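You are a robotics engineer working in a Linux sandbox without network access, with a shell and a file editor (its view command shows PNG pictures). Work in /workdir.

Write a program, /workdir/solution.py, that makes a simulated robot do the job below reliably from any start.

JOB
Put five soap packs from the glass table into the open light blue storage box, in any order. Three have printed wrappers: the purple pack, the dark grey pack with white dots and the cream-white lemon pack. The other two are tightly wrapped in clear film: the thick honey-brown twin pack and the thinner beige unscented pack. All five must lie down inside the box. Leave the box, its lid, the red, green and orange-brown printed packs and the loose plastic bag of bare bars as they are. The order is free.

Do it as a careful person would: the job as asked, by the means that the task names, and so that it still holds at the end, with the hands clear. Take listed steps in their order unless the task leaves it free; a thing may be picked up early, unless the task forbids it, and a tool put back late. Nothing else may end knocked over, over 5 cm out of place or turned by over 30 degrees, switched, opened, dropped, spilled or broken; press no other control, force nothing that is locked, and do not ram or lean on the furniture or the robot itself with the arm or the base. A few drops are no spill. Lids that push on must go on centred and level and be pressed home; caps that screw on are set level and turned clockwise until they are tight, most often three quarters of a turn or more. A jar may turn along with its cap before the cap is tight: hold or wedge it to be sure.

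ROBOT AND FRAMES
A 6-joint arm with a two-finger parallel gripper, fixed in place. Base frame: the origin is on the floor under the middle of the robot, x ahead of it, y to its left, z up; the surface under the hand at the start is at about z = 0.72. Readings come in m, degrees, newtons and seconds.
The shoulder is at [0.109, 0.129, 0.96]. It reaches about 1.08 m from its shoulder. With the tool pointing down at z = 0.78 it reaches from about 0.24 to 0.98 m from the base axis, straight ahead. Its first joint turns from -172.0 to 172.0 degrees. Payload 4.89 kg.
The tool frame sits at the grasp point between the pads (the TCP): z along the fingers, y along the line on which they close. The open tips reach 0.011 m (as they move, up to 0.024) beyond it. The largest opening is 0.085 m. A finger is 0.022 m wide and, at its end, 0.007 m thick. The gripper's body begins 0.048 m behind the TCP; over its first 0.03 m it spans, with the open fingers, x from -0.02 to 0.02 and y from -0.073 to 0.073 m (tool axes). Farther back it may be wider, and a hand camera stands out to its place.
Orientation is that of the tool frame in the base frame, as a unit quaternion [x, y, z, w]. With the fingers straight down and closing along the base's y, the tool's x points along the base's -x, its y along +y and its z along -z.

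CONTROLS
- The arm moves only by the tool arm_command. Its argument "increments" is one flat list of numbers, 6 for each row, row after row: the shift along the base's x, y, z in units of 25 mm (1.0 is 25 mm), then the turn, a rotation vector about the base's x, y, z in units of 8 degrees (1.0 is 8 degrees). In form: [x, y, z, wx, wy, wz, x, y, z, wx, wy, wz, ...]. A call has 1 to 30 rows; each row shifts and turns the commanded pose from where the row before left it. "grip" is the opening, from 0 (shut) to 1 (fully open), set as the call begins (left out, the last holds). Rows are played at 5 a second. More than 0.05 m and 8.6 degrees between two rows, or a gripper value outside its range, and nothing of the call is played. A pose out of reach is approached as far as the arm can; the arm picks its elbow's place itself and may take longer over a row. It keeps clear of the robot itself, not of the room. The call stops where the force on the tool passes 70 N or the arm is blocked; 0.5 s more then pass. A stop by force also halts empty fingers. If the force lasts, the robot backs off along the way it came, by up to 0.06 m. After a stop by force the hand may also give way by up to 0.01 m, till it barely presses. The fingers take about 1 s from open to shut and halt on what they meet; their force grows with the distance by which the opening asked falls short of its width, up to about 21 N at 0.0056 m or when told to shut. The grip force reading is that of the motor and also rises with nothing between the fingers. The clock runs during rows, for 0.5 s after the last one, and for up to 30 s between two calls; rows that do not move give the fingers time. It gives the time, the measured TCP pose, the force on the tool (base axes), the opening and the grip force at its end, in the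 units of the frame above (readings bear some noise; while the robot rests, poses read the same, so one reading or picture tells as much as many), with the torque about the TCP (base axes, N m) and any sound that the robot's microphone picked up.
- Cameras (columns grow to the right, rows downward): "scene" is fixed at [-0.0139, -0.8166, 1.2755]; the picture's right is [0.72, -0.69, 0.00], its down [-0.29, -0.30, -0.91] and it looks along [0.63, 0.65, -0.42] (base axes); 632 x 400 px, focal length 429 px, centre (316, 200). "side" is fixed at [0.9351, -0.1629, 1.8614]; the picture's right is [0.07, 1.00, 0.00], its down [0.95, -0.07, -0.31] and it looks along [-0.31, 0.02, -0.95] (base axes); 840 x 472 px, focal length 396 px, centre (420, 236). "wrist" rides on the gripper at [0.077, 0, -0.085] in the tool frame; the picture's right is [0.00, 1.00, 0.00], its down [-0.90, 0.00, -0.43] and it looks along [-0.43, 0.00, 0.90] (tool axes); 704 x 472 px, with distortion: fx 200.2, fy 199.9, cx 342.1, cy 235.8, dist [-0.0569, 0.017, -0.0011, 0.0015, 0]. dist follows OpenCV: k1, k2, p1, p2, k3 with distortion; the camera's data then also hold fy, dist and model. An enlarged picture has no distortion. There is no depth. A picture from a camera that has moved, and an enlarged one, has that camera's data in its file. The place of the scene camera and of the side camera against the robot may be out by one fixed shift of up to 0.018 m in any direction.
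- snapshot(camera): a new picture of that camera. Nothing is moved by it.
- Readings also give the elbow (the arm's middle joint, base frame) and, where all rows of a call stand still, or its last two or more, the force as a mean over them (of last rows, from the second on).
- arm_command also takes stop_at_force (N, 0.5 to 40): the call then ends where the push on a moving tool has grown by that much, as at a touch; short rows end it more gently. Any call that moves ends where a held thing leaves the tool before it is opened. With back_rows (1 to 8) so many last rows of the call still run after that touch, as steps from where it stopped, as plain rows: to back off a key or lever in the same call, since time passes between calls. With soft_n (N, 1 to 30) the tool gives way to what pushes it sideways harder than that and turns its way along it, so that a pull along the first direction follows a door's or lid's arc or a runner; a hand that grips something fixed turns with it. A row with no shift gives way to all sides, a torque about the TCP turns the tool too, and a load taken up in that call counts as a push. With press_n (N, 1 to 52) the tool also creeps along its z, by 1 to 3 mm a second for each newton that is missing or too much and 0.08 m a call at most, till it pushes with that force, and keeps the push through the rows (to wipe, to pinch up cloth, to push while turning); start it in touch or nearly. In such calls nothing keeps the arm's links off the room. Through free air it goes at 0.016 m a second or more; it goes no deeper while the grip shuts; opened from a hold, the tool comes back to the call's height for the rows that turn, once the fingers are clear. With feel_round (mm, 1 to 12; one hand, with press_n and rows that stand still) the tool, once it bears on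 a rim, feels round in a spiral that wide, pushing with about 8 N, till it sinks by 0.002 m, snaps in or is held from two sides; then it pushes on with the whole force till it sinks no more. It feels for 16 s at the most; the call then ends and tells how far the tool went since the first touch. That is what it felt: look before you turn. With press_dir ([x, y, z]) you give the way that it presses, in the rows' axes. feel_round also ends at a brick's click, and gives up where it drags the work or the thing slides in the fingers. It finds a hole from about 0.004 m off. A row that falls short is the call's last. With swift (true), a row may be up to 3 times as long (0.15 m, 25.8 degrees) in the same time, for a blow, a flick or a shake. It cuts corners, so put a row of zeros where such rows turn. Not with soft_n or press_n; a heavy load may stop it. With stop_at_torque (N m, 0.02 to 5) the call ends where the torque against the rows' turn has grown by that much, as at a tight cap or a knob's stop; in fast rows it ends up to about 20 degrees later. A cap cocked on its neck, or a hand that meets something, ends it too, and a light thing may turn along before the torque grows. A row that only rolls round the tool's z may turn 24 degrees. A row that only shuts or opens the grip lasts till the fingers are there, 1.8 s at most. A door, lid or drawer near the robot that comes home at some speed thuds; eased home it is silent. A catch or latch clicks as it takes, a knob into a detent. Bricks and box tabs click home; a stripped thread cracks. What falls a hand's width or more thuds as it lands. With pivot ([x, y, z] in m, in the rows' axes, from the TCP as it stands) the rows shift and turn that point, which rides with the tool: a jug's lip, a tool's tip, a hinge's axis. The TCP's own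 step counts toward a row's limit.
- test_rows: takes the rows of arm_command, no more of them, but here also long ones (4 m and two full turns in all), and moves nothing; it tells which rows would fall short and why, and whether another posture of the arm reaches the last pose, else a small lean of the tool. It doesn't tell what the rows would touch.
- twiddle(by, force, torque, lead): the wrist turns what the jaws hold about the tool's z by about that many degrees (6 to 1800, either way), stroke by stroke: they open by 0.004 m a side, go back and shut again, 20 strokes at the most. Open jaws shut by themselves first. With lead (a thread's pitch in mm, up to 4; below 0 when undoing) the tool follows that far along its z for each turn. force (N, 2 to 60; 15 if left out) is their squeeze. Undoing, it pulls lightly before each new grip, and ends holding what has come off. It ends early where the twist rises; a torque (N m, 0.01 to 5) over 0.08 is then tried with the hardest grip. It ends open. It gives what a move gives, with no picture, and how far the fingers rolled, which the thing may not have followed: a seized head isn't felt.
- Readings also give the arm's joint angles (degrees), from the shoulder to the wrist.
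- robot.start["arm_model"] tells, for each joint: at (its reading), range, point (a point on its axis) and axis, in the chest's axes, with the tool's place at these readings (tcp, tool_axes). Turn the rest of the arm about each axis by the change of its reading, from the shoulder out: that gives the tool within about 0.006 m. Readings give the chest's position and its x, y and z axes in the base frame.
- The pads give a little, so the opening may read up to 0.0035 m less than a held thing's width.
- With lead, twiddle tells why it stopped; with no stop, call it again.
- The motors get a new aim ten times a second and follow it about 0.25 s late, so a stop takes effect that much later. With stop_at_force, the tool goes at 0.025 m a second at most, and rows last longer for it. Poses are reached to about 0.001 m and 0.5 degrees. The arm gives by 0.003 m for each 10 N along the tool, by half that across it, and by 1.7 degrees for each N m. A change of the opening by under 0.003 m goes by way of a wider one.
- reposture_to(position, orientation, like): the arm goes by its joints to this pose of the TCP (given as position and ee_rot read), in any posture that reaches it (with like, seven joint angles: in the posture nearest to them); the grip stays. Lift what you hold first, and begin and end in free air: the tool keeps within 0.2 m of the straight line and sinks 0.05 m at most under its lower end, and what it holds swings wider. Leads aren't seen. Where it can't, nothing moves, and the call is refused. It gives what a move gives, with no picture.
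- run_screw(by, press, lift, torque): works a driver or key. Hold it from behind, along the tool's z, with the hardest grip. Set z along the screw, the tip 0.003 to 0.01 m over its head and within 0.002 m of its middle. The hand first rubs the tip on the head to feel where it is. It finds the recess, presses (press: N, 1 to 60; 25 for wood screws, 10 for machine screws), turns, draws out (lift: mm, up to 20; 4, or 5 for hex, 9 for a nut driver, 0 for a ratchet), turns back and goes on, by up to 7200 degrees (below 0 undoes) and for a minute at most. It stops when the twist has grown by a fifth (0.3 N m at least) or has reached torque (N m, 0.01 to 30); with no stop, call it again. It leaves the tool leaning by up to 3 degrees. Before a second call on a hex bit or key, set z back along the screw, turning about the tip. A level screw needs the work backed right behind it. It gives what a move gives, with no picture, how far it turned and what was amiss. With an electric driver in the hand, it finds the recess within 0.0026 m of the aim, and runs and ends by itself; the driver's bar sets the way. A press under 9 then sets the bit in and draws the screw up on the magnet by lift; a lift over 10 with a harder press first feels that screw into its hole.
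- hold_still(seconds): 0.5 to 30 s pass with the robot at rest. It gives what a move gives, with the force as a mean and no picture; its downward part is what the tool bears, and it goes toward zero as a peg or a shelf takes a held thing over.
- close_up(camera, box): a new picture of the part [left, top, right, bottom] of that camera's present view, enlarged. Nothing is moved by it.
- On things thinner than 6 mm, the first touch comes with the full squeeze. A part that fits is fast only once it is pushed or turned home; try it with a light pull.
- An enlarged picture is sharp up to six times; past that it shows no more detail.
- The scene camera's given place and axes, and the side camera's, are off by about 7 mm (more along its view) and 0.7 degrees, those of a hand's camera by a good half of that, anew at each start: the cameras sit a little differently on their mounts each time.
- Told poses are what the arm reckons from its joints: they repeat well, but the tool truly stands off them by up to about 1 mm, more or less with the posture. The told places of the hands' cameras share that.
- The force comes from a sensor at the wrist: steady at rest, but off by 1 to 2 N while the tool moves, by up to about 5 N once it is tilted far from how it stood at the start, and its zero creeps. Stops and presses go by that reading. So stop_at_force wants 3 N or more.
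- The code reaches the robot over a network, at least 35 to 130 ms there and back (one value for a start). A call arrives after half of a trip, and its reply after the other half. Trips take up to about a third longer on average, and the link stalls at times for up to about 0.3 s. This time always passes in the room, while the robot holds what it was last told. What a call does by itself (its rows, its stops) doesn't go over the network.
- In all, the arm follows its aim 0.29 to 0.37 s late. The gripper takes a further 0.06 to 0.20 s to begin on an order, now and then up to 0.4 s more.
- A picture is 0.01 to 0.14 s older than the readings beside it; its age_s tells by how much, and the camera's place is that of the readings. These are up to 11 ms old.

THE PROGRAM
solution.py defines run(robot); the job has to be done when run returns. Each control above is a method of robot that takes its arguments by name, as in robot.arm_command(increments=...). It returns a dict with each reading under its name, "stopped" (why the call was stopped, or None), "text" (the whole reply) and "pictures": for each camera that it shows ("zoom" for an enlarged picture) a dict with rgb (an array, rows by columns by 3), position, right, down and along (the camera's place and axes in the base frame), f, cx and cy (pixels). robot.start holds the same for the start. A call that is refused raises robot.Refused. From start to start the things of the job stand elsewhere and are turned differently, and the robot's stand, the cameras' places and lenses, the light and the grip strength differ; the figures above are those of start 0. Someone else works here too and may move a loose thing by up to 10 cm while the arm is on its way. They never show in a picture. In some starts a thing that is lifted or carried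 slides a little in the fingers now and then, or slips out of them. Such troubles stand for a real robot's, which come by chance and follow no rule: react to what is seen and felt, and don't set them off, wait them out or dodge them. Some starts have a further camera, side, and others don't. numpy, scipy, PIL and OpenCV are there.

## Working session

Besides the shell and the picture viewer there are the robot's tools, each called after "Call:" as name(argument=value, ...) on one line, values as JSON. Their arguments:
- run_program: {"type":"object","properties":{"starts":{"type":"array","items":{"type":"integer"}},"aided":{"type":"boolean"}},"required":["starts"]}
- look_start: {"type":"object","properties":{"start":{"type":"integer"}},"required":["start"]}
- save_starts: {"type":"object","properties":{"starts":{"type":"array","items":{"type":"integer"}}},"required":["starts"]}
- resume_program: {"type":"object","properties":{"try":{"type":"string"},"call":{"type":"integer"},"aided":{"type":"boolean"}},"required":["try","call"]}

Start 0 reads:
time: 0.0
position: [0.6046, -0.0631, 1.0807]
ee_rot: [0.0, 1.0, 0.0, 0.0]
ft_force: [0.0, 0.0, 0.0]
ft_torque: [0.0, 0.0, 0.0]
grip_width: 0.0852
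grip_force: 0.0
joint angles: [-20.8, 6.0, 0.0, 92.8, 98.8, 90.0, -20.8]
elbow: [0.1039, -0.0089, 1.3831]
chest position: [-0.0, -0.0, 0.9599]
chest axes: [[1.0, -0.0002, 0.0], [0.0002, 1.0, 0.0], [0.0, 0.0, 1.0]]
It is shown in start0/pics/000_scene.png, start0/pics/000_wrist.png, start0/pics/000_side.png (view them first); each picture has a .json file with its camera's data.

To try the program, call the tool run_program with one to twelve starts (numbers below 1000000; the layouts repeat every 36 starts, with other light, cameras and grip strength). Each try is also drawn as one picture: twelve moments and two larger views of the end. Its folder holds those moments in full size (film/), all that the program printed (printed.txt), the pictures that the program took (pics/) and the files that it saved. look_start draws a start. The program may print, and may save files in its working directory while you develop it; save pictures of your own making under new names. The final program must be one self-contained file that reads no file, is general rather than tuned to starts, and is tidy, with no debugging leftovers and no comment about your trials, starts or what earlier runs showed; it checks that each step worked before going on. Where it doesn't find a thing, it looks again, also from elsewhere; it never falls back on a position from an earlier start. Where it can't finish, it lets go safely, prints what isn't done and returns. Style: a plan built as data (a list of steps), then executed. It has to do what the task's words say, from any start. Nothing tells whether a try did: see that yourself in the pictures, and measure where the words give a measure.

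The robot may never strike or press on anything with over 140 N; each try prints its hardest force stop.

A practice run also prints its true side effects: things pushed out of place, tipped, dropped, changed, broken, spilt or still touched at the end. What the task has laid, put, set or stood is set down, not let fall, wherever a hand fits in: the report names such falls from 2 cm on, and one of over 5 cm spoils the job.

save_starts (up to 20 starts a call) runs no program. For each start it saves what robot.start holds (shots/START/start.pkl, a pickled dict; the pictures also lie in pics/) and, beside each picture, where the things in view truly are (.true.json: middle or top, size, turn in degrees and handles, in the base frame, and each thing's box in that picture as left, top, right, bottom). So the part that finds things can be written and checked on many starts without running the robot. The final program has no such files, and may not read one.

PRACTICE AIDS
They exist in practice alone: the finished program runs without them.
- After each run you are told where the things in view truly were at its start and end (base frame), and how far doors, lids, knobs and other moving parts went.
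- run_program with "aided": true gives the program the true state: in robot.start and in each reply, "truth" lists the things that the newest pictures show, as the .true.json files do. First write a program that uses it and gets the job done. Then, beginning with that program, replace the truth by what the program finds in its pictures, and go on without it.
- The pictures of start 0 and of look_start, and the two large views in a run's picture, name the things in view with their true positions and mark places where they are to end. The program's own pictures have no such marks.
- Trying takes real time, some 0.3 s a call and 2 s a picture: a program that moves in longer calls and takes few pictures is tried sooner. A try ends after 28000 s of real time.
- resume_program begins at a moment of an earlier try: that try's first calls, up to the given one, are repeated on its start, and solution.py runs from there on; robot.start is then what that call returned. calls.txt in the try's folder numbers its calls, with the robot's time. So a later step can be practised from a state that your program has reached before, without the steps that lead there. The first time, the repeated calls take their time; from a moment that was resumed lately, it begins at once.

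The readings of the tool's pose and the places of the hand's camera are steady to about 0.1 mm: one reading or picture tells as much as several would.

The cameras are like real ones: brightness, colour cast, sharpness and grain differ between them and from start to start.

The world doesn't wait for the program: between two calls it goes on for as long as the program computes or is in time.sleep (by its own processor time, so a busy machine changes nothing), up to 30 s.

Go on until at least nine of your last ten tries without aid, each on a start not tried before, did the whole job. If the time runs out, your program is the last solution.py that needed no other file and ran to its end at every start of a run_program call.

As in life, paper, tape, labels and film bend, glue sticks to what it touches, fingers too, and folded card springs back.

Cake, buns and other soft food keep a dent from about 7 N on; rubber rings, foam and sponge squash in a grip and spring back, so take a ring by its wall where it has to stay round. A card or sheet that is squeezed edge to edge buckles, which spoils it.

```bash
cd /workdir; ls -laR . | head -50; cat start0/pics/*.json; nproc; free -g; python3 -V; pip list 2>/dev/null
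```

```text
.:
total 16
drwxr-xr-x  4 agent agent 4096 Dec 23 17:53 .
drwxr-xr-x 22 root  root  4096 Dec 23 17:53 ..
drwxr-xr-x  2 agent agent 4096 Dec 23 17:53 pics
drwxr-xr-x  3 agent agent 4096 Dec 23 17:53 start0

./pics:
total 8
drwxr-xr-x 2 agent agent 4096 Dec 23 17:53 .
drwxr-xr-x 4 agent agent 4096 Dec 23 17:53 ..

./start0:
total 12
drwxr-xr-x 3 agent agent 4096 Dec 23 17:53 .
drwxr-xr-x 4 agent agent 4096 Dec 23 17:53 ..
drwxr-xr-x 2 agent agent 4096 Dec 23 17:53 pics

./start0/pics:
total 1364
drwxr-xr-x 2 agent agent   4096 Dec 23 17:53 .
drwxr-xr-x 3 agent agent   4096 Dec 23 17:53 ..
-rw-r--r-- 1 agent agent    197 Jan  1  1970 000_scene.json
-rw-r--r-- 1 agent agent 389983 Jan  1  1970 000_scene.png
-rw-r--r-- 1 agent agent    196 Jan  1  1970 000_side.json
-rw-r--r-- 1 agent agent 601613 Jan  1  1970 000_side.png
-rw-r--r-- 1 agent agent    272 Jan  1  1970 000_wrist.json
-rw-r--r-- 1 agent agent 378368 Jan  1  1970 000_wrist.png
{"position": [-0.0139, -0.8166, 1.2755], "right": [0.72, -0.694, 0.0], "down": [-0.2918, -0.3027, -0.9073], "along": [0.6296, 0.6533, -0.4204], "f": 429.3, "cx": 316.0, "cy": 200.0, "age_s": 0.077}{"position": [0.9351, -0.1629, 1.8614], "right": [0.075, 0.9972, 0.0], "down": [0.9483, -0.0714, -0.3092], "along": [-0.3083, 0.0232, -0.951], "f": 396.4, "cx": 420.0, "cy": 236.0, "age_s": 0.095}{"position": [0.528, -0.0637, 1.165], "right": [-0.0018, 1.0, 0.0013], "down": [0.9023, 0.0011, 0.4312], "along": [0.4312, 0.0021, -0.9023], "f": 200.2, "cx": 342.1, "cy": 235.8, "fy": 199.9, "dist": [-0.0569, 0.017, -0.0011, 0.0015, 0], "model": "radial", "age_s": 0.085}2
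               total        used        free      shared  buff/cache   available
Mem:               3           0           3           0           0           3
Swap:              0           0           0
Python 3.13.15
```

View /workdir/start0/pics/000_scene.png

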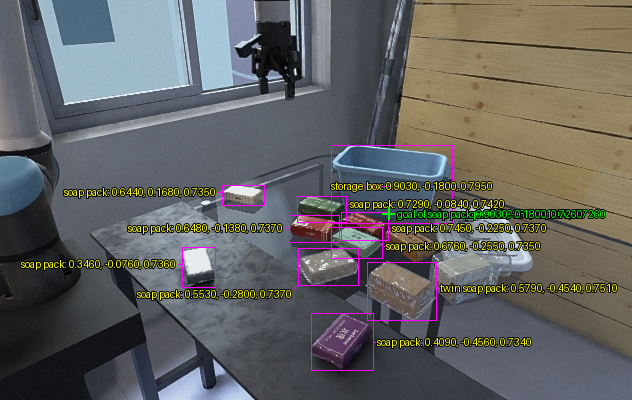

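View /workdir/start0/pics/000_wrist.png

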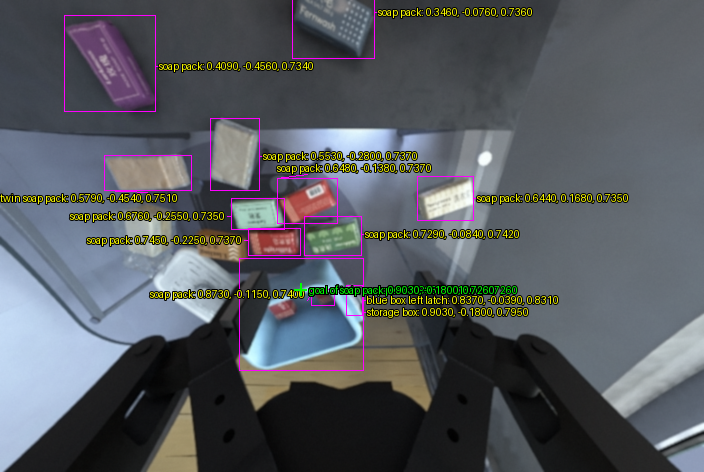

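View /workdir/start0/pics/000_side.png

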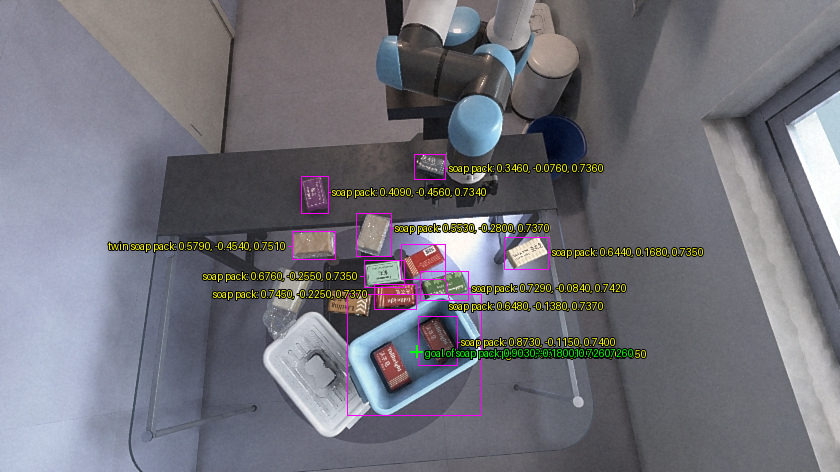

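Call:
save_starts(starts=[0,1,2,3,4,5,6,7,8,9,10,11,12,13,14,15,16,17,18,19])

```text
shots/0: start.pkl, pics/000_scene.true.json, pics/000_wrist.true.json, pics/000_side.true.json
shots/1: start.pkl, pics/000_scene.true.json, pics/000_wrist.true.json, pics/000_side.true.json
shots/2: start.pkl, pics/000_scene.true.json, pics/000_wrist.true.json, pics/000_side.true.json
shots/3: start.pkl, pics/000_scene.true.json, pics/000_wrist.true.json, pics/000_side.true.json
shots/4: start.pkl, pics/000_scene.true.json, pics/000_wrist.true.json, pics/000_side.true.json
shots/5: start.pkl, pics/000_scene.true.json, pics/000_wrist.true.json, pics/000_side.true.json
shots/6: start.pkl, pics/000_scene.true.json, pics/000_wrist.true.json, pics/000_side.true.json
shots/7: start.pkl, pics/000_scene.true.json, pics/000_wrist.true.json, pics/000_side.true.json
shots/8: start.pkl, pics/000_scene.true.json, pics/000_wrist.true.json, pics/000_side.true.json
shots/9: start.pkl, pics/000_scene.true.json, pics/000_wrist.true.json, pics/000_side.true.json
shots/10: start.pkl, pics/000_scene.true.json, pics/000_wrist.true.json, pics/000_side.true.json
shots/11: start.pkl, pics/000_scene.true.json, pics/000_wrist.true.json, pics/000_side.true.json
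shots/12: start.pkl, pics/000_scene.true.json, pics/000_wrist.true.json, pics/000_side.true.json
shots/13: start.pkl, pics/000_scene.true.json, pics/000_wrist.true.json, pics/000_side.true.json
shots/14: start.pkl, pics/000_scene.true.json, pics/000_wrist.true.json, pics/000_side.true.json
shots/15: start.pkl, pics/000_scene.true.json, pics/000_wrist.true.json, pics/000_side.true.json
shots/16: start.pkl, pics/000_scene.true.json, pics/000_wrist.true.json, pics/000_side.true.json
shots/17: start.pkl, pics/000_scene.true.json, pics/000_wrist.true.json, pics/000_side.true.json
shots/18: start.pkl, pics/000_scene.true.json, pics/000_wrist.true.json, pics/000_side.true.json
shots/19: start.pkl, pics/000_scene.true.json, pics/000_wrist.true.json, pics/000_side.true.json
```

```bash
cd /workdir; ls -R shots | head -40; python3 -c "
import cv2, scipy, numpy, PIL; print(cv2.__version__, scipy.__version__, numpy.__version__, PIL.__version__)"; python3 -c "import sklearn" ; python3 -c "import torch"; python3 -c "import matplotlib"; which gcc g++ cc; ls $(python3 -c "import site;print(site.getsitepackages()[0])")
```

```text
shots:
0
1
10
11
12
13
14
15
16
17
18
19
2
3
4
5
6
7
8
9

shots/0:
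pics
start.pkl

shots/0/pics:
000_scene.json
000_scene.png
000_scene.true.json
000_side.json
000_side.png
000_side.true.json
000_wrist.json
000_wrist.png
000_wrist.true.json

shots/1:
pics
start.pkl
4.12.0 1.16.1 2.3.5 12.3.0
OpenGL
PIL
__pycache__
absl
absl_py-2.2.2.dist-info
etils
etils-1.12.0.dist-info
fsspec
fsspec-2024.12.0.dist-info
glfw
glfw-2.10.0.dist-info
importlib_resources
importlib_resources-6.4.4.dist-info
mujoco
mujoco-3.10.0.dist-info
mujoco.libs
numpy
numpy-2.3.5.dist-info
numpy.libs
pillow-12.3.0.dist-info
pillow.libs
pyopengl-3.1.10.dist-info
scipy
scipy-1.16.1.dist-info
scipy.libs
typing_extensions-4.15.0.dist-info
typing_extensions.py
zipp
zipp-3.21.0.dist-infoTraceback (most recent call last):
  File "<string>", line 1, in <module>
    import sklearn
ModuleNotFoundError: No module named 'sklearn'
Traceback (most recent call last):
  File "<string>", line 1, in <module>
    import torch
ModuleNotFoundError: No module named 'torch'
Traceback (most recent call last):
  File "<string>", line 1, in <module>
    import matplotlib
ModuleNotFoundError: No module named 'matplotlib'
which: no gcc in (/usr/local/sbin:/usr/local/bin:/usr/sbin:/usr/bin:/sbin:/bin)
which: no g++ in (/usr/local/sbin:/usr/local/bin:/usr/sbin:/usr/bin:/sbin:/bin)
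which: no cc in (/usr/local/sbin:/usr/local/bin:/usr/sbin:/usr/bin:/sbin:/bin)
```

Call:
save_starts(starts=[20,21,22,23,24,25,26,27,28,29,30,31,32,33,34,35])

```text
shots/20: start.pkl, pics/000_scene.true.json, pics/000_wrist.true.json, pics/000_side.true.json
shots/21: start.pkl, pics/000_scene.true.json, pics/000_wrist.true.json, pics/000_side.true.json
shots/22: start.pkl, pics/000_scene.true.json, pics/000_wrist.true.json, pics/000_side.true.json
shots/23: start.pkl, pics/000_scene.true.json, pics/000_wrist.true.json, pics/000_side.true.json
shots/24: start.pkl, pics/000_scene.true.json, pics/000_wrist.true.json, pics/000_side.true.json
shots/25: start.pkl, pics/000_scene.true.json, pics/000_wrist.true.json, pics/000_side.true.json
shots/26: start.pkl, pics/000_scene.true.json, pics/000_wrist.true.json, pics/000_side.true.json
shots/27: start.pkl, pics/000_scene.true.json, pics/000_wrist.true.json, pics/000_side.true.json
shots/28: start.pkl, pics/000_scene.true.json, pics/000_wrist.true.json, pics/000_side.true.json
shots/29: start.pkl, pics/000_scene.true.json, pics/000_wrist.true.json, pics/000_side.true.json
shots/30: start.pkl, pics/000_scene.true.json, pics/000_wrist.true.json, pics/000_side.true.json
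shots/31: start.pkl, pics/000_scene.true.json, pics/000_wrist.true.json, pics/000_side.true.json
shots/32: start.pkl, pics/000_scene.true.json, pics/000_wrist.true.json, pics/000_side.true.json
shots/33: start.pkl, pics/000_scene.true.json, pics/000_wrist.true.json, pics/000_side.true.json
shots/34: start.pkl, pics/000_scene.true.json, pics/000_wrist.true.json, pics/000_side.true.json
shots/35: start.pkl, pics/000_scene.true.json, pics/000_wrist.true.json, pics/000_side.true.json
```

```bash
cd /workdir; cat shots/0/pics/000_side.true.json; echo; cat shots/0/pics/000_wrist.true.json; echo; python3 -c "
import pickle
s=pickle.load(open('shots/0/start.pkl','rb'))
for k,v in s.items():
    if k=='pictures':
        for c,p in v.items(): print(c,{a:(b if a!='rgb' else b.shape) for a,b in p.items()})
    else: print(k,v)
"
```

```text
{"time_s": 0.0, "things": [{"name": "twin soap pack", "centre": [0.579, -0.454, 0.751], "size": [0.123, 0.062, 0.062], "yaw": 91.0, "tilt": 0, "foot_top_z": [0.72, 0.782], "box": [292, 231, 335, 259]}, {"name": "storage box", "centre": [0.903, -0.18, 0.795], "size": [0.322, 0.19, 0.15], "yaw": -65.0, "tilt": 0, "foot_top_z": [0.72, 0.87], "box": [347, 294, 481, 415]}, {"name": "soap pack", "centre": [0.644, 0.168, 0.735], "size": [0.115, 0.056, 0.03], "yaw": 111.0, "tilt": 0, "foot_top_z": [0.72, 0.75], "box": [504, 237, 548, 269]}, {"name": "soap pack", "centre": [0.346, -0.076, 0.736], "size": [0.119, 0.056, 0.032], "yaw": 68.0, "tilt": 0, "foot_top_z": [0.72, 0.752], "box": [414, 154, 445, 179]}, {"name": "soap pack", "centre": [0.553, -0.28, 0.737], "size": [0.119, 0.072, 0.034], "yaw": -21.0, "tilt": 0, "foot_top_z": [0.72, 0.754], "box": [356, 213, 391, 256]}, {"name": "soap pack", "centre": [0.409, -0.456, 0.734], "size": [0.109, 0.062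, 0.029], "yaw": -169.0, "tilt": 0, "foot_top_z": [0.72, 0.749], "box": [301, 176, 328, 213]}, {"name": "blue box left latch", "centre": [0.837, -0.039, 0.831], "handles": [[0.839, -0.042, 0.821]], "moves": "turns", "axis": [-0.91, -0.42, 0.0], "pivot": [0.836, -0.037, 0.846], "now": 168.0, "shut_open": [0.0, 168.0]}, {"name": "soap pack", "centre": [0.648, -0.138, 0.737], "size": [0.115, 0.058, 0.035], "yaw": -66.0, "tilt": 180, "foot_top_z": [0.72, 0.755], "box": [401, 244, 445, 279]}, {"name": "soap pack", "centre": [0.729, -0.084, 0.742], "size": [0.123, 0.06, 0.044], "yaw": -77.0, "tilt": 0, "foot_top_z": [0.72, 0.764], "box": [420, 271, 468, 300]}, {"name": "soap pack", "centre": [0.676, -0.255, 0.735], "size": [0.109, 0.062, 0.029], "yaw": -86.0, "tilt": 0, "foot_top_z": [0.72, 0.749], "box": [364, 260, 404, 287]}, {"name": "soap pack", "centre": [0.745, -0.225, 0.737], "size": [0.115, 0.058, 0.035], "yaw": -89.0, "tilt": 0, "foot_top_z": [0.72, 0.755], "box": [374, 284, 416, 309]}, {"name": "soap pack", "centre": [0.873, -0.115, 0.74], "size": [0.115, 0.058, 0.035], "yaw": 25.0, "tilt": 0, "foot_top_z": [0.723, 0.758], "box": [418, 316, 457, 365]}]}
{"time_s": 0.0, "things": [{"name": "twin soap pack", "centre": [0.579, -0.454, 0.751], "size": [0.123, 0.062, 0.062], "yaw": 91.0, "tilt": 0, "foot_top_z": [0.72, 0.782], "box": [104, 155, 191, 190]}, {"name": "storage box", "centre": [0.903, -0.18, 0.795], "size": [0.322, 0.19, 0.15], "yaw": -65.0, "tilt": 0, "foot_top_z": [0.72, 0.87], "box": [239, 258, 363, 370]}, {"name": "soap pack", "centre": [0.644, 0.168, 0.735], "size": [0.115, 0.056, 0.03], "yaw": 111.0, "tilt": 0, "foot_top_z": [0.72, 0.75], "box": [417, 176, 473, 220]}, {"name": "soap pack", "centre": [0.346, -0.076, 0.736], "size": [0.119, 0.056, 0.032],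 "yaw": 68.0, "tilt": 0, "foot_top_z": [0.72, 0.752], "box": [292, -29, 374, 58]}, {"name": "soap pack", "centre": [0.553, -0.28, 0.737], "size": [0.119, 0.072, 0.034], "yaw": -21.0, "tilt": 0, "foot_top_z": [0.72, 0.754], "box": [210, 118, 259, 190]}, {"name": "soap pack", "centre": [0.409, -0.456, 0.734], "size": [0.109, 0.062, 0.029], "yaw": -169.0, "tilt": 0, "foot_top_z": [0.72, 0.749], "box": [64, 15, 155, 111]}, {"name": "blue box left latch", "centre": [0.837, -0.039, 0.831], "handles": [[0.839, -0.042, 0.821]], "moves": "turns", "axis": [-0.91, -0.42, 0.0], "pivot": [0.836, -0.037, 0.846], "now": 168.0, "shut_open": [0.0, 168.0], "box": [346, 285, 362, 315]}, {"name": "soap pack", "centre": [0.648, -0.138, 0.737], "size": [0.115, 0.058, 0.035], "yaw": -66.0, "tilt": 180, "foot_top_z": [0.72, 0.755], "box": [277, 178, 337, 223]}, {"name": "soap pack", "centre": [0.729, -0.084, 0.742], "size": [0.123, 0.06, 0.044], "yaw": -77.0, "tilt": 0, "foot_top_z": [0.72, 0.764], "box": [304, 216, 361, 255]}, {"name": "soap pack", "centre": [0.676, -0.255, 0.735], "size": [0.109, 0.062, 0.029], "yaw": -86.0, "tilt": 0, "foot_top_z": [0.72, 0.749], "box": [231, 198, 284, 229]}, {"name": "soap pack", "centre": [0.745, -0.225, 0.737], "size": [0.115, 0.058, 0.035], "yaw": -89.0, "tilt": 0, "foot_top_z": [0.72, 0.755], "box": [248, 228, 300, 255]}, {"name": "soap pack", "centre": [0.873, -0.115, 0.74], "size": [0.115, 0.058, 0.035], "yaw": 25.0, "tilt": 0, "foot_top_z": [0.723, 0.758], "box": [311, 289, 334, 305]}]}
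stopped None
text time: 0.0
position: [0.6046, -0.0631, 1.0807]
ee_rot: [0.0, 1.0, 0.0, 0.0]
ft_force: [0.0, 0.0, 0.0]
ft_torque: [0.0, 0.0, 0.0]
grip_width: 0.0852
grip_force: 0.0
joint angles: [-20.8, 6.0, 0.0, 92.8, 98.8, 90.0, -20.8]
elbow: [0.1039, -0.0089, 1.3831]
chest position: [-0.0, -0.0, 0.9599]
chest axes: [[1.0, -0.0002, 0.0], [0.0002, 1.0, 0.0], [0.0, 0.0, 1.0]]
time 0.0
position [0.6046, -0.0631, 1.0807]
ee_rot [0.0, 1.0, 0.0, 0.0]
ft_force [0.0, 0.0, 0.0]
ft_torque [0.0, 0.0, 0.0]
grip_width 0.0852
grip_force 0.0
joint angles [-20.8, 6.0, 0.0, 92.8, 98.8, 90.0, -20.8]
elbow [0.1039, -0.0089, 1.3831]
chest position [-0.0, -0.0, 0.9599]
chest axes [[1.0, -0.0002, 0.0], [0.0002, 1.0, 0.0], [0.0, 0.0, 1.0]]
scene {'position': array([-0.0139, -0.8166,  1.2755]), 'right': array([ 0.72 , -0.694,  0.   ]), 'down': array([-0.2918, -0.3027, -0.9073]), 'along': array([ 0.6296,  0.6533, -0.4204]), 'f': 429.3, 'cx': 316.0, 'cy': 200.0, 'age_s': 0.077, 'rgb': (400, 632, 3)}
wrist {'position': array([ 0.528 , -0.0637,  1.165 ]), 'right': array([-0.0018,  1.    ,  0.0013]), 'down': array([0.9023, 0.0011, 0.4312]), 'along': array([ 0.4312,  0.0021, -0.9023]), 'f': 200.2, 'cx': 342.1, 'cy': 235.8, 'fy': 199.9, 'dist': array([-0.0569,  0.017 , -0.0011,  0.0015,  0.    ]), 'model': 'radial', 'age_s': 0.085, 'rgb': (472, 704, 3)}
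side {'position': array([ 0.9351, -0.1629,  1.8614]), 'right': array([0.075 , 0.9972, 0.    ]), 'down': array([ 0.9483, -0.0714, -0.3092]), 'along': array([-0.3083,  0.0232, -0.951 ]), 'f': 396.4, 'cx': 420.0, 'cy': 236.0, 'age_s': 0.095, 'rgb': (472, 840, 3)}
arm_model {'at': [-20.77, 5.99, 0.0, 92.81, 98.77, 90.0, -20.76], 'range': [[-170.0, 170.0], [-95.0, 112.0], [0.0, 0.0], [2.0, 164.0], [-66.0, 273.0], [-170.0, 170.0], [-175.0, 175.0]], 'point': [[0.06, 0.0, 0.0], [0.1089, 0.129, 0.0], [0.1089, 0.129, 0.0], [0.1039, -0.0092, 0.4227], [0.4661, -0.1465, 0.3627], [0.5112, -0.0278, 0.3627], [0.6046, -0.0632, 0.2627]], 'axis': [[0.0, 0.0, 1.0], [0.3546, 0.935, 0.0], [0.0, 0.0, 0.0], [0.3546, 0.935, 0.0], [-0.3546, -0.935, 0.0], [-0.935, 0.3546, 0.0004], [-0.0004, 0.0001, -1.0]], 'slides': [False, False, False, False, False, False, False], 'tcp': [0.6046, -0.0632, 0.1206], 'tool_axes': [[-1.0, 0.0002, 0.0004], [0.0002, 1.0, 0.0001], [-0.0004, 0.0001, -1.0]]}
```

```bash
cd /workdir; mkdir -p dev; cat > dev/mont.py <<'E'
import pickle,sys,cv2,numpy as np
cam=sys.argv[1]; ids=[int(a) for a in sys.argv[4:]]; cols=int(sys.argv[3])
ims=[]
for i in ids:
    s=pickle.load(open(f'shots/{i}/start.pkl','rb'))
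    im=s['pictures'][cam]['rgb'][:,:,::-1].copy()
    if cam=='side': im=im[60:472,140:700]
    cv2.putText(im,str(i),(5,20),0,0.7,(0,255,255),2)
    ims.append(im)
while len(ims)%cols: ims.append(ims[0]*0)
cv2.imwrite(sys.argv[2],np.vstack([np.hstack(ims[i:i+cols]) for i in range(0,len(ims),cols)]))
E
python3 dev/mont.py side dev/m1.png 3 0 1 2 3 4 5 6 7 8 9 10 11
python3 dev/mont.py side dev/m2.png 3 12 13 14 15 16 17 18 19 20 21 22 23
python3 dev/mont.py wrist dev/m3.png 3 0 1 2 3 4 5 6 7 8 
python3 - <<'E'
import pickle,json,numpy as np
for i in range(36):
    s=pickle.load(open(f'shots/{i}/start.pkl','rb'))
    P=s['pictures']
    print(i,s['position'],s['ee_rot'],s['chest position'],list(P),P['scene']['position'],P['scene']['f'],P['side']['position'],P['side']['f'],P['wrist']['f'],P['wrist']['cx'],P['wrist']['cy'],P['wrist']['dist'][:2])
E
```

```text
0 [0.6046, -0.0631, 1.0807] [0.0, 1.0, 0.0, 0.0] [-0.0, -0.0, 0.9599] ['scene', 'wrist', 'side'] [-0.0139 -0.8166  1.2755] 429.3 [ 0.9351 -0.1629  1.8614] 396.4 200.2 342.1 235.8 [-0.0569  0.017 ]
1 [0.4176, -0.4528, 1.1209] [0.0, 1.0, 0.0, 0.0] [-0.0001, -0.0001, 0.9599] ['scene', 'wrist', 'side'] [-0.0289 -0.7528  1.3566] 407.7 [ 0.3519 -0.0407  1.8926] 474.7 200.2 342.1 235.8 [-0.0569  0.017 ]
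2 [0.4923, -0.1962, 1.1072] [0.002, 1.0, 0.0, 0.0] [0.0, 0.0001, 0.9601] ['scene', 'wrist', 'side'] [-0.1776 -0.7152  1.1183] 444.7 [ 0.7722 -0.0348  2.2509] 648.4 200.2 342.1 235.8 [-0.0569  0.017 ]
3 [0.4385, -0.2629, 1.107] [-0.001, 1.0, 0.0, 0.0] [-0.0002, 0.0, 0.96] ['scene', 'wrist', 'side'] [ 0.0846 -0.8924  1.1541] 427.7 [ 0.9641 -0.2696  1.8705] 424.5 200.2 342.1 235.8 [-0.0569  0.017 ]
4 [0.5562, -0.0317, 1.1494] [-0.001, 1.0, 0.0, 0.001] [-0.0002, 0.0001, 0.96] ['scene', 'wrist', 'side'] [1.4613 0.0635 1.2782] 521.4 [ 1.1323 -0.4019  2.1835] 648.4 200.2 342.1 235.8 [-0.0569  0.017 ]
5 [0.5016, -0.2451, 1.1146] [0.001, 1.0, -0.001, -0.001] [0.0001, 0.0001, 0.9599] ['scene', 'wrist', 'side'] [ 0.2274 -0.8725  1.2944] 410.2 [ 1.1018 -0.0822  2.2123] 551.7 200.2 342.1 235.8 [-0.0569  0.017 ]
6 [0.1575, -0.403, 1.1554] [0.0, 1.0, -0.002, -0.001] [-0.0, 0.0001, 0.9602] ['scene', 'wrist', 'side'] [0.869  0.6154 1.1514] 540.7 [ 0.4557 -0.188   1.9165] 543.8 200.2 342.1 235.8 [-0.0569  0.017 ]
7 [0.2906, -0.337, 1.1578] [0.0, 1.0, 0.0, 0.0] [-0.0, -0.0001, 0.9599] ['scene', 'wrist', 'side'] [ 0.0423 -0.9085  1.1544] 504.3 [ 0.8621 -0.0582  1.8893] 500.9 200.2 342.1 235.8 [-0.0569  0.017 ]
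8 [0.4788, 0.0636, 1.1827] [0.0, 1.0, 0.0, 0.0] [0.0002, 0.0, 0.96] ['scene', 'wrist', 'side'] [1.2114 0.4713 1.1782] 459.2 [ 0.9421 -0.2237  1.8583] 353.4 200.2 342.1 235.8 [-0.0569  0.017 ]
9 [0.2591, -0.4971, 1.1509] [0.0, 1.0, 0.0, 0.0] [-0.0, -0.0001, 0.9599] ['scene', 'wrist', 'side'] [ 0.1911 -0.9873  1.3489] 388.7 [ 0.7133 -0.1431  1.9519] 369.6 200.2 342.1 235.8 [-0.0569  0.017 ]
10 [0.4726, -0.1518, 1.084] [0.001, 1.0, 0.0, 0.0] [0.0, -0.0001, 0.9601] ['scene', 'wrist', 'side'] [ 0.028  -0.9364  1.256 ] 476.8 [ 0.805  -0.4262  1.8897] 407.2 200.2 342.1 235.8 [-0.0569  0.017 ]
11 [0.3731, -0.3277, 1.0977] [0.0, 1.0, 0.0, 0.0] [-0.0001, 0.0001, 0.9597] ['scene', 'wrist', 'side'] [1.4468 0.2838 1.303 ] 531.8 [ 0.9549 -0.3174  1.9257] 395.4 200.2 342.1 235.8 [-0.0569  0.017 ]
12 [0.4032, -0.3384, 1.1081] [-0.001, 1.0, 0.0, 0.0] [0.0002, -0.0, 0.9599] ['scene', 'wrist', 'side'] [0.9224 0.6387 1.2656] 415.8 [ 0.948  -0.4406  1.8436] 452.1 200.2 342.1 235.8 [-0.0569  0.017 ]
13 [0.4105, -0.4142, 1.1334] [0.001, 1.0, 0.0, 0.0] [-0.0001, -0.0002, 0.96] ['scene', 'wrist', 'side'] [-0.0953 -0.7855  1.2028] 489.5 [ 1.0215 -0.4105  1.8995] 406.8 200.2 342.1 235.8 [-0.0569  0.017 ]
14 [0.3735, -0.3868, 1.1517] [0.0, 1.0, 0.0, 0.0] [0.0, 0.0, 0.9601] ['scene', 'wrist', 'side'] [1.0885 0.5626 1.2497] 466.3 [ 0.5803 -0.1191  1.8549] 388.4 200.2 342.1 235.8 [-0.0569  0.017 ]
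15 [0.3702, -0.4206, 1.1638] [0.0, 1.0, 0.001, 0.0] [0.0001, 0.0, 0.96] ['scene', 'wrist', 'side'] [0.9899 0.6629 1.2426] 452.8 [ 0.7821 -0.0397  1.9077] 422.3 200.2 342.1 235.8 [-0.0569  0.017 ]
16 [0.545, -0.1311, 1.1224] [0.0, 1.0, 0.0, 0.001] [0.0001, -0.0002, 0.96] ['scene', 'wrist', 'side'] [1.1244 0.5186 1.2114] 445.8 [ 0.6194 -0.6231  1.9045] 526.7 200.2 342.1 235.8 [-0.0569  0.017 ]
17 [0.4539, -0.3195, 1.1646] [0.001, 1.0, 0.0, 0.0] [-0.0, -0.0001, 0.96] ['scene', 'wrist', 'side'] [1.3272 0.4021 1.3448] 479.6 [ 0.8495 -0.4639  2.2981] 607.9 200.2 342.1 235.8 [-0.0569  0.017 ]
18 [0.4941, 0.2403, 1.1551] [0.0, 1.0, 0.0, 0.001] [0.0001, 0.0, 0.9599] ['scene', 'wrist', 'side'] [ 0.0432 -0.8958  1.1325] 479.1 [ 0.8177 -0.1793  1.9312] 371.2 200.2 342.1 235.8 [-0.0569  0.017 ]
19 [0.3045, -0.3895, 1.1511] [0.0, 1.0, 0.0, 0.0] [0.0001, -0.0001, 0.96] ['scene', 'wrist', 'side'] [-0.2471 -0.5456  1.1272] 461.1 [ 0.8031 -0.2974  1.9116] 321.3 200.2 342.1 235.8 [-0.0569  0.017 ]
20 [0.5674, -0.2171, 1.0971] [0.0, 1.0, -0.001, 0.0] [-0.0, -0.0, 0.9601] ['scene', 'wrist', 'side'] [-0.1473 -0.8323  1.3418] 402.3 [ 0.8809 -0.0561  1.9048] 563.2 200.2 342.1 235.8 [-0.0569  0.017 ]
21 [0.5492, -0.1522, 1.1724] [0.0, 1.0, 0.0, 0.0] [-0.0002, -0.0001, 0.9601] ['scene', 'wrist', 'side'] [1.3371 0.3154 1.3221] 476.5 [ 0.9421 -0.3725  1.8301] 375.8 200.2 342.1 235.8 [-0.0569  0.017 ]
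22 [0.5795, -0.0427, 1.1358] [0.0, 1.0, 0.0, 0.0] [-0.0001, 0.0001, 0.9601] ['scene', 'wrist', 'side'] [0.8639 0.669  1.168 ] 484.7 [ 0.9396 -0.4376  1.8763] 384.5 200.2 342.1 235.8 [-0.0569  0.017 ]
23 [0.5381, 0.0044, 1.179] [0.0, 1.0, -0.001, 0.0] [-0.0001, -0.0001, 0.96] ['scene', 'wrist', 'side'] [ 1.5248 -0.5131  1.3372] 410.0 [ 0.9165 -0.4452  1.863 ] 398.4 200.2 342.1 235.8 [-0.0569  0.017 ]
24 [0.5605, 0.0145, 1.1107] [0.0, 1.0, 0.0, 0.001] [0.0001, -0.0, 0.9599] ['scene', 'wrist', 'side'] [-0.241  -0.6344  1.2837] 451.1 [ 0.6395 -0.2733  1.9638] 624.0 200.2 342.1 235.8 [-0.0569  0.017 ]
25 [0.4368, 0.0859, 1.1803] [0.001, 1.0, 0.0, 0.0] [0.0001, 0.0, 0.9602] ['scene', 'wrist', 'side'] [-0.4122 -0.9706  1.2966] 549.5 [ 0.7105 -0.1661  1.9112] 516.6 200.2 342.1 235.8 [-0.0569  0.017 ]
26 [0.4603, -0.3725, 1.1003] [0.0, 1.0, 0.0, 0.0] [-0.0001, 0.0001, 0.96] ['scene', 'wrist', 'side'] [1.3168 0.3906 1.2645] 466.7 [ 0.6428 -0.372   1.8947] 451.8 200.2 342.1 235.8 [-0.0569  0.017 ]
27 [0.6077, -0.0992, 1.1637] [0.0, 1.0, 0.0, 0.0] [-0.0, -0.0, 0.96] ['scene', 'wrist', 'side'] [-0.5601 -0.8067  1.3206] 549.5 [ 0.8898 -0.3859  1.8824] 399.7 200.2 342.1 235.8 [-0.0569  0.017 ]
28 [0.5172, 0.0533, 1.1712] [0.0, 1.0, 0.0, 0.0] [-0.0, -0.0, 0.96] ['scene', 'wrist', 'side'] [1.441  0.2848 1.3092] 514.3 [0.6554 0.0733 1.8957] 499.4 200.2 342.1 235.8 [-0.0569  0.017 ]
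29 [0.4774, 0.205, 1.1846] [0.0, 1.0, 0.0, 0.0] [0.0001, 0.0001, 0.96] ['scene', 'wrist', 'side'] [1.5049 0.1764 1.2926] 477.9 [ 0.8603 -0.0232  1.8824] 524.5 200.2 342.1 235.8 [-0.0569  0.017 ]
30 [0.528, 0.1693, 1.0917] [0.0, 1.0, 0.0, 0.0] [-0.0001, -0.0, 0.9601] ['scene', 'wrist', 'side'] [1.4728 0.2061 1.3324] 534.6 [ 0.8477 -0.3063  1.9234] 415.0 200.2 342.1 235.8 [-0.0569  0.017 ]
31 [0.4739, 0.0729, 1.1838] [0.0, 1.0, 0.0, 0.0] [0.0001, -0.0002, 0.9599] ['scene', 'wrist', 'side'] [1.1794 0.5522 1.2347] 481.5 [0.7503 0.1835 1.8402] 525.4 200.2 342.1 235.8 [-0.0569  0.017 ]
32 [0.5158, 0.1468, 1.0955] [0.0, 1.0, 0.0, 0.0] [-0.0, 0.0001, 0.9598] ['scene', 'wrist', 'side'] [ 1.0826 -1.0224  1.2822] 475.4 [ 0.8142 -0.246   1.9042] 383.5 200.2 342.1 235.8 [-0.0569  0.017 ]
33 [0.5581, 0.0552, 1.1877] [0.0, 1.0, 0.0, 0.001] [0.0002, -0.0, 0.9601] ['scene', 'wrist', 'side'] [ 0.8557 -1.0125  1.319 ] 487.2 [ 0.931  -0.2932  1.8675] 399.9 200.2 342.1 235.8 [-0.0569  0.017 ]
34 [0.1619, -0.4822, 1.1723] [0.0, 1.0, -0.001, -0.001] [0.0, 0.0001, 0.9601] ['scene', 'wrist', 'side'] [0.3736 0.5891 1.345 ] 440.1 [ 0.8243 -0.3636  1.9364] 338.0 200.2 342.1 235.8 [-0.0569  0.017 ]
35 [0.2276, -0.3943, 1.1574] [0.0, 1.0, 0.0, 0.0] [-0.0002, 0.0001, 0.96] ['scene', 'wrist', 'side'] [1.1359 0.579  1.2761] 459.5 [ 0.6029 -0.1599  1.92  ] 426.0 200.2 342.1 235.8 [-0.0569  0.017 ]
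```

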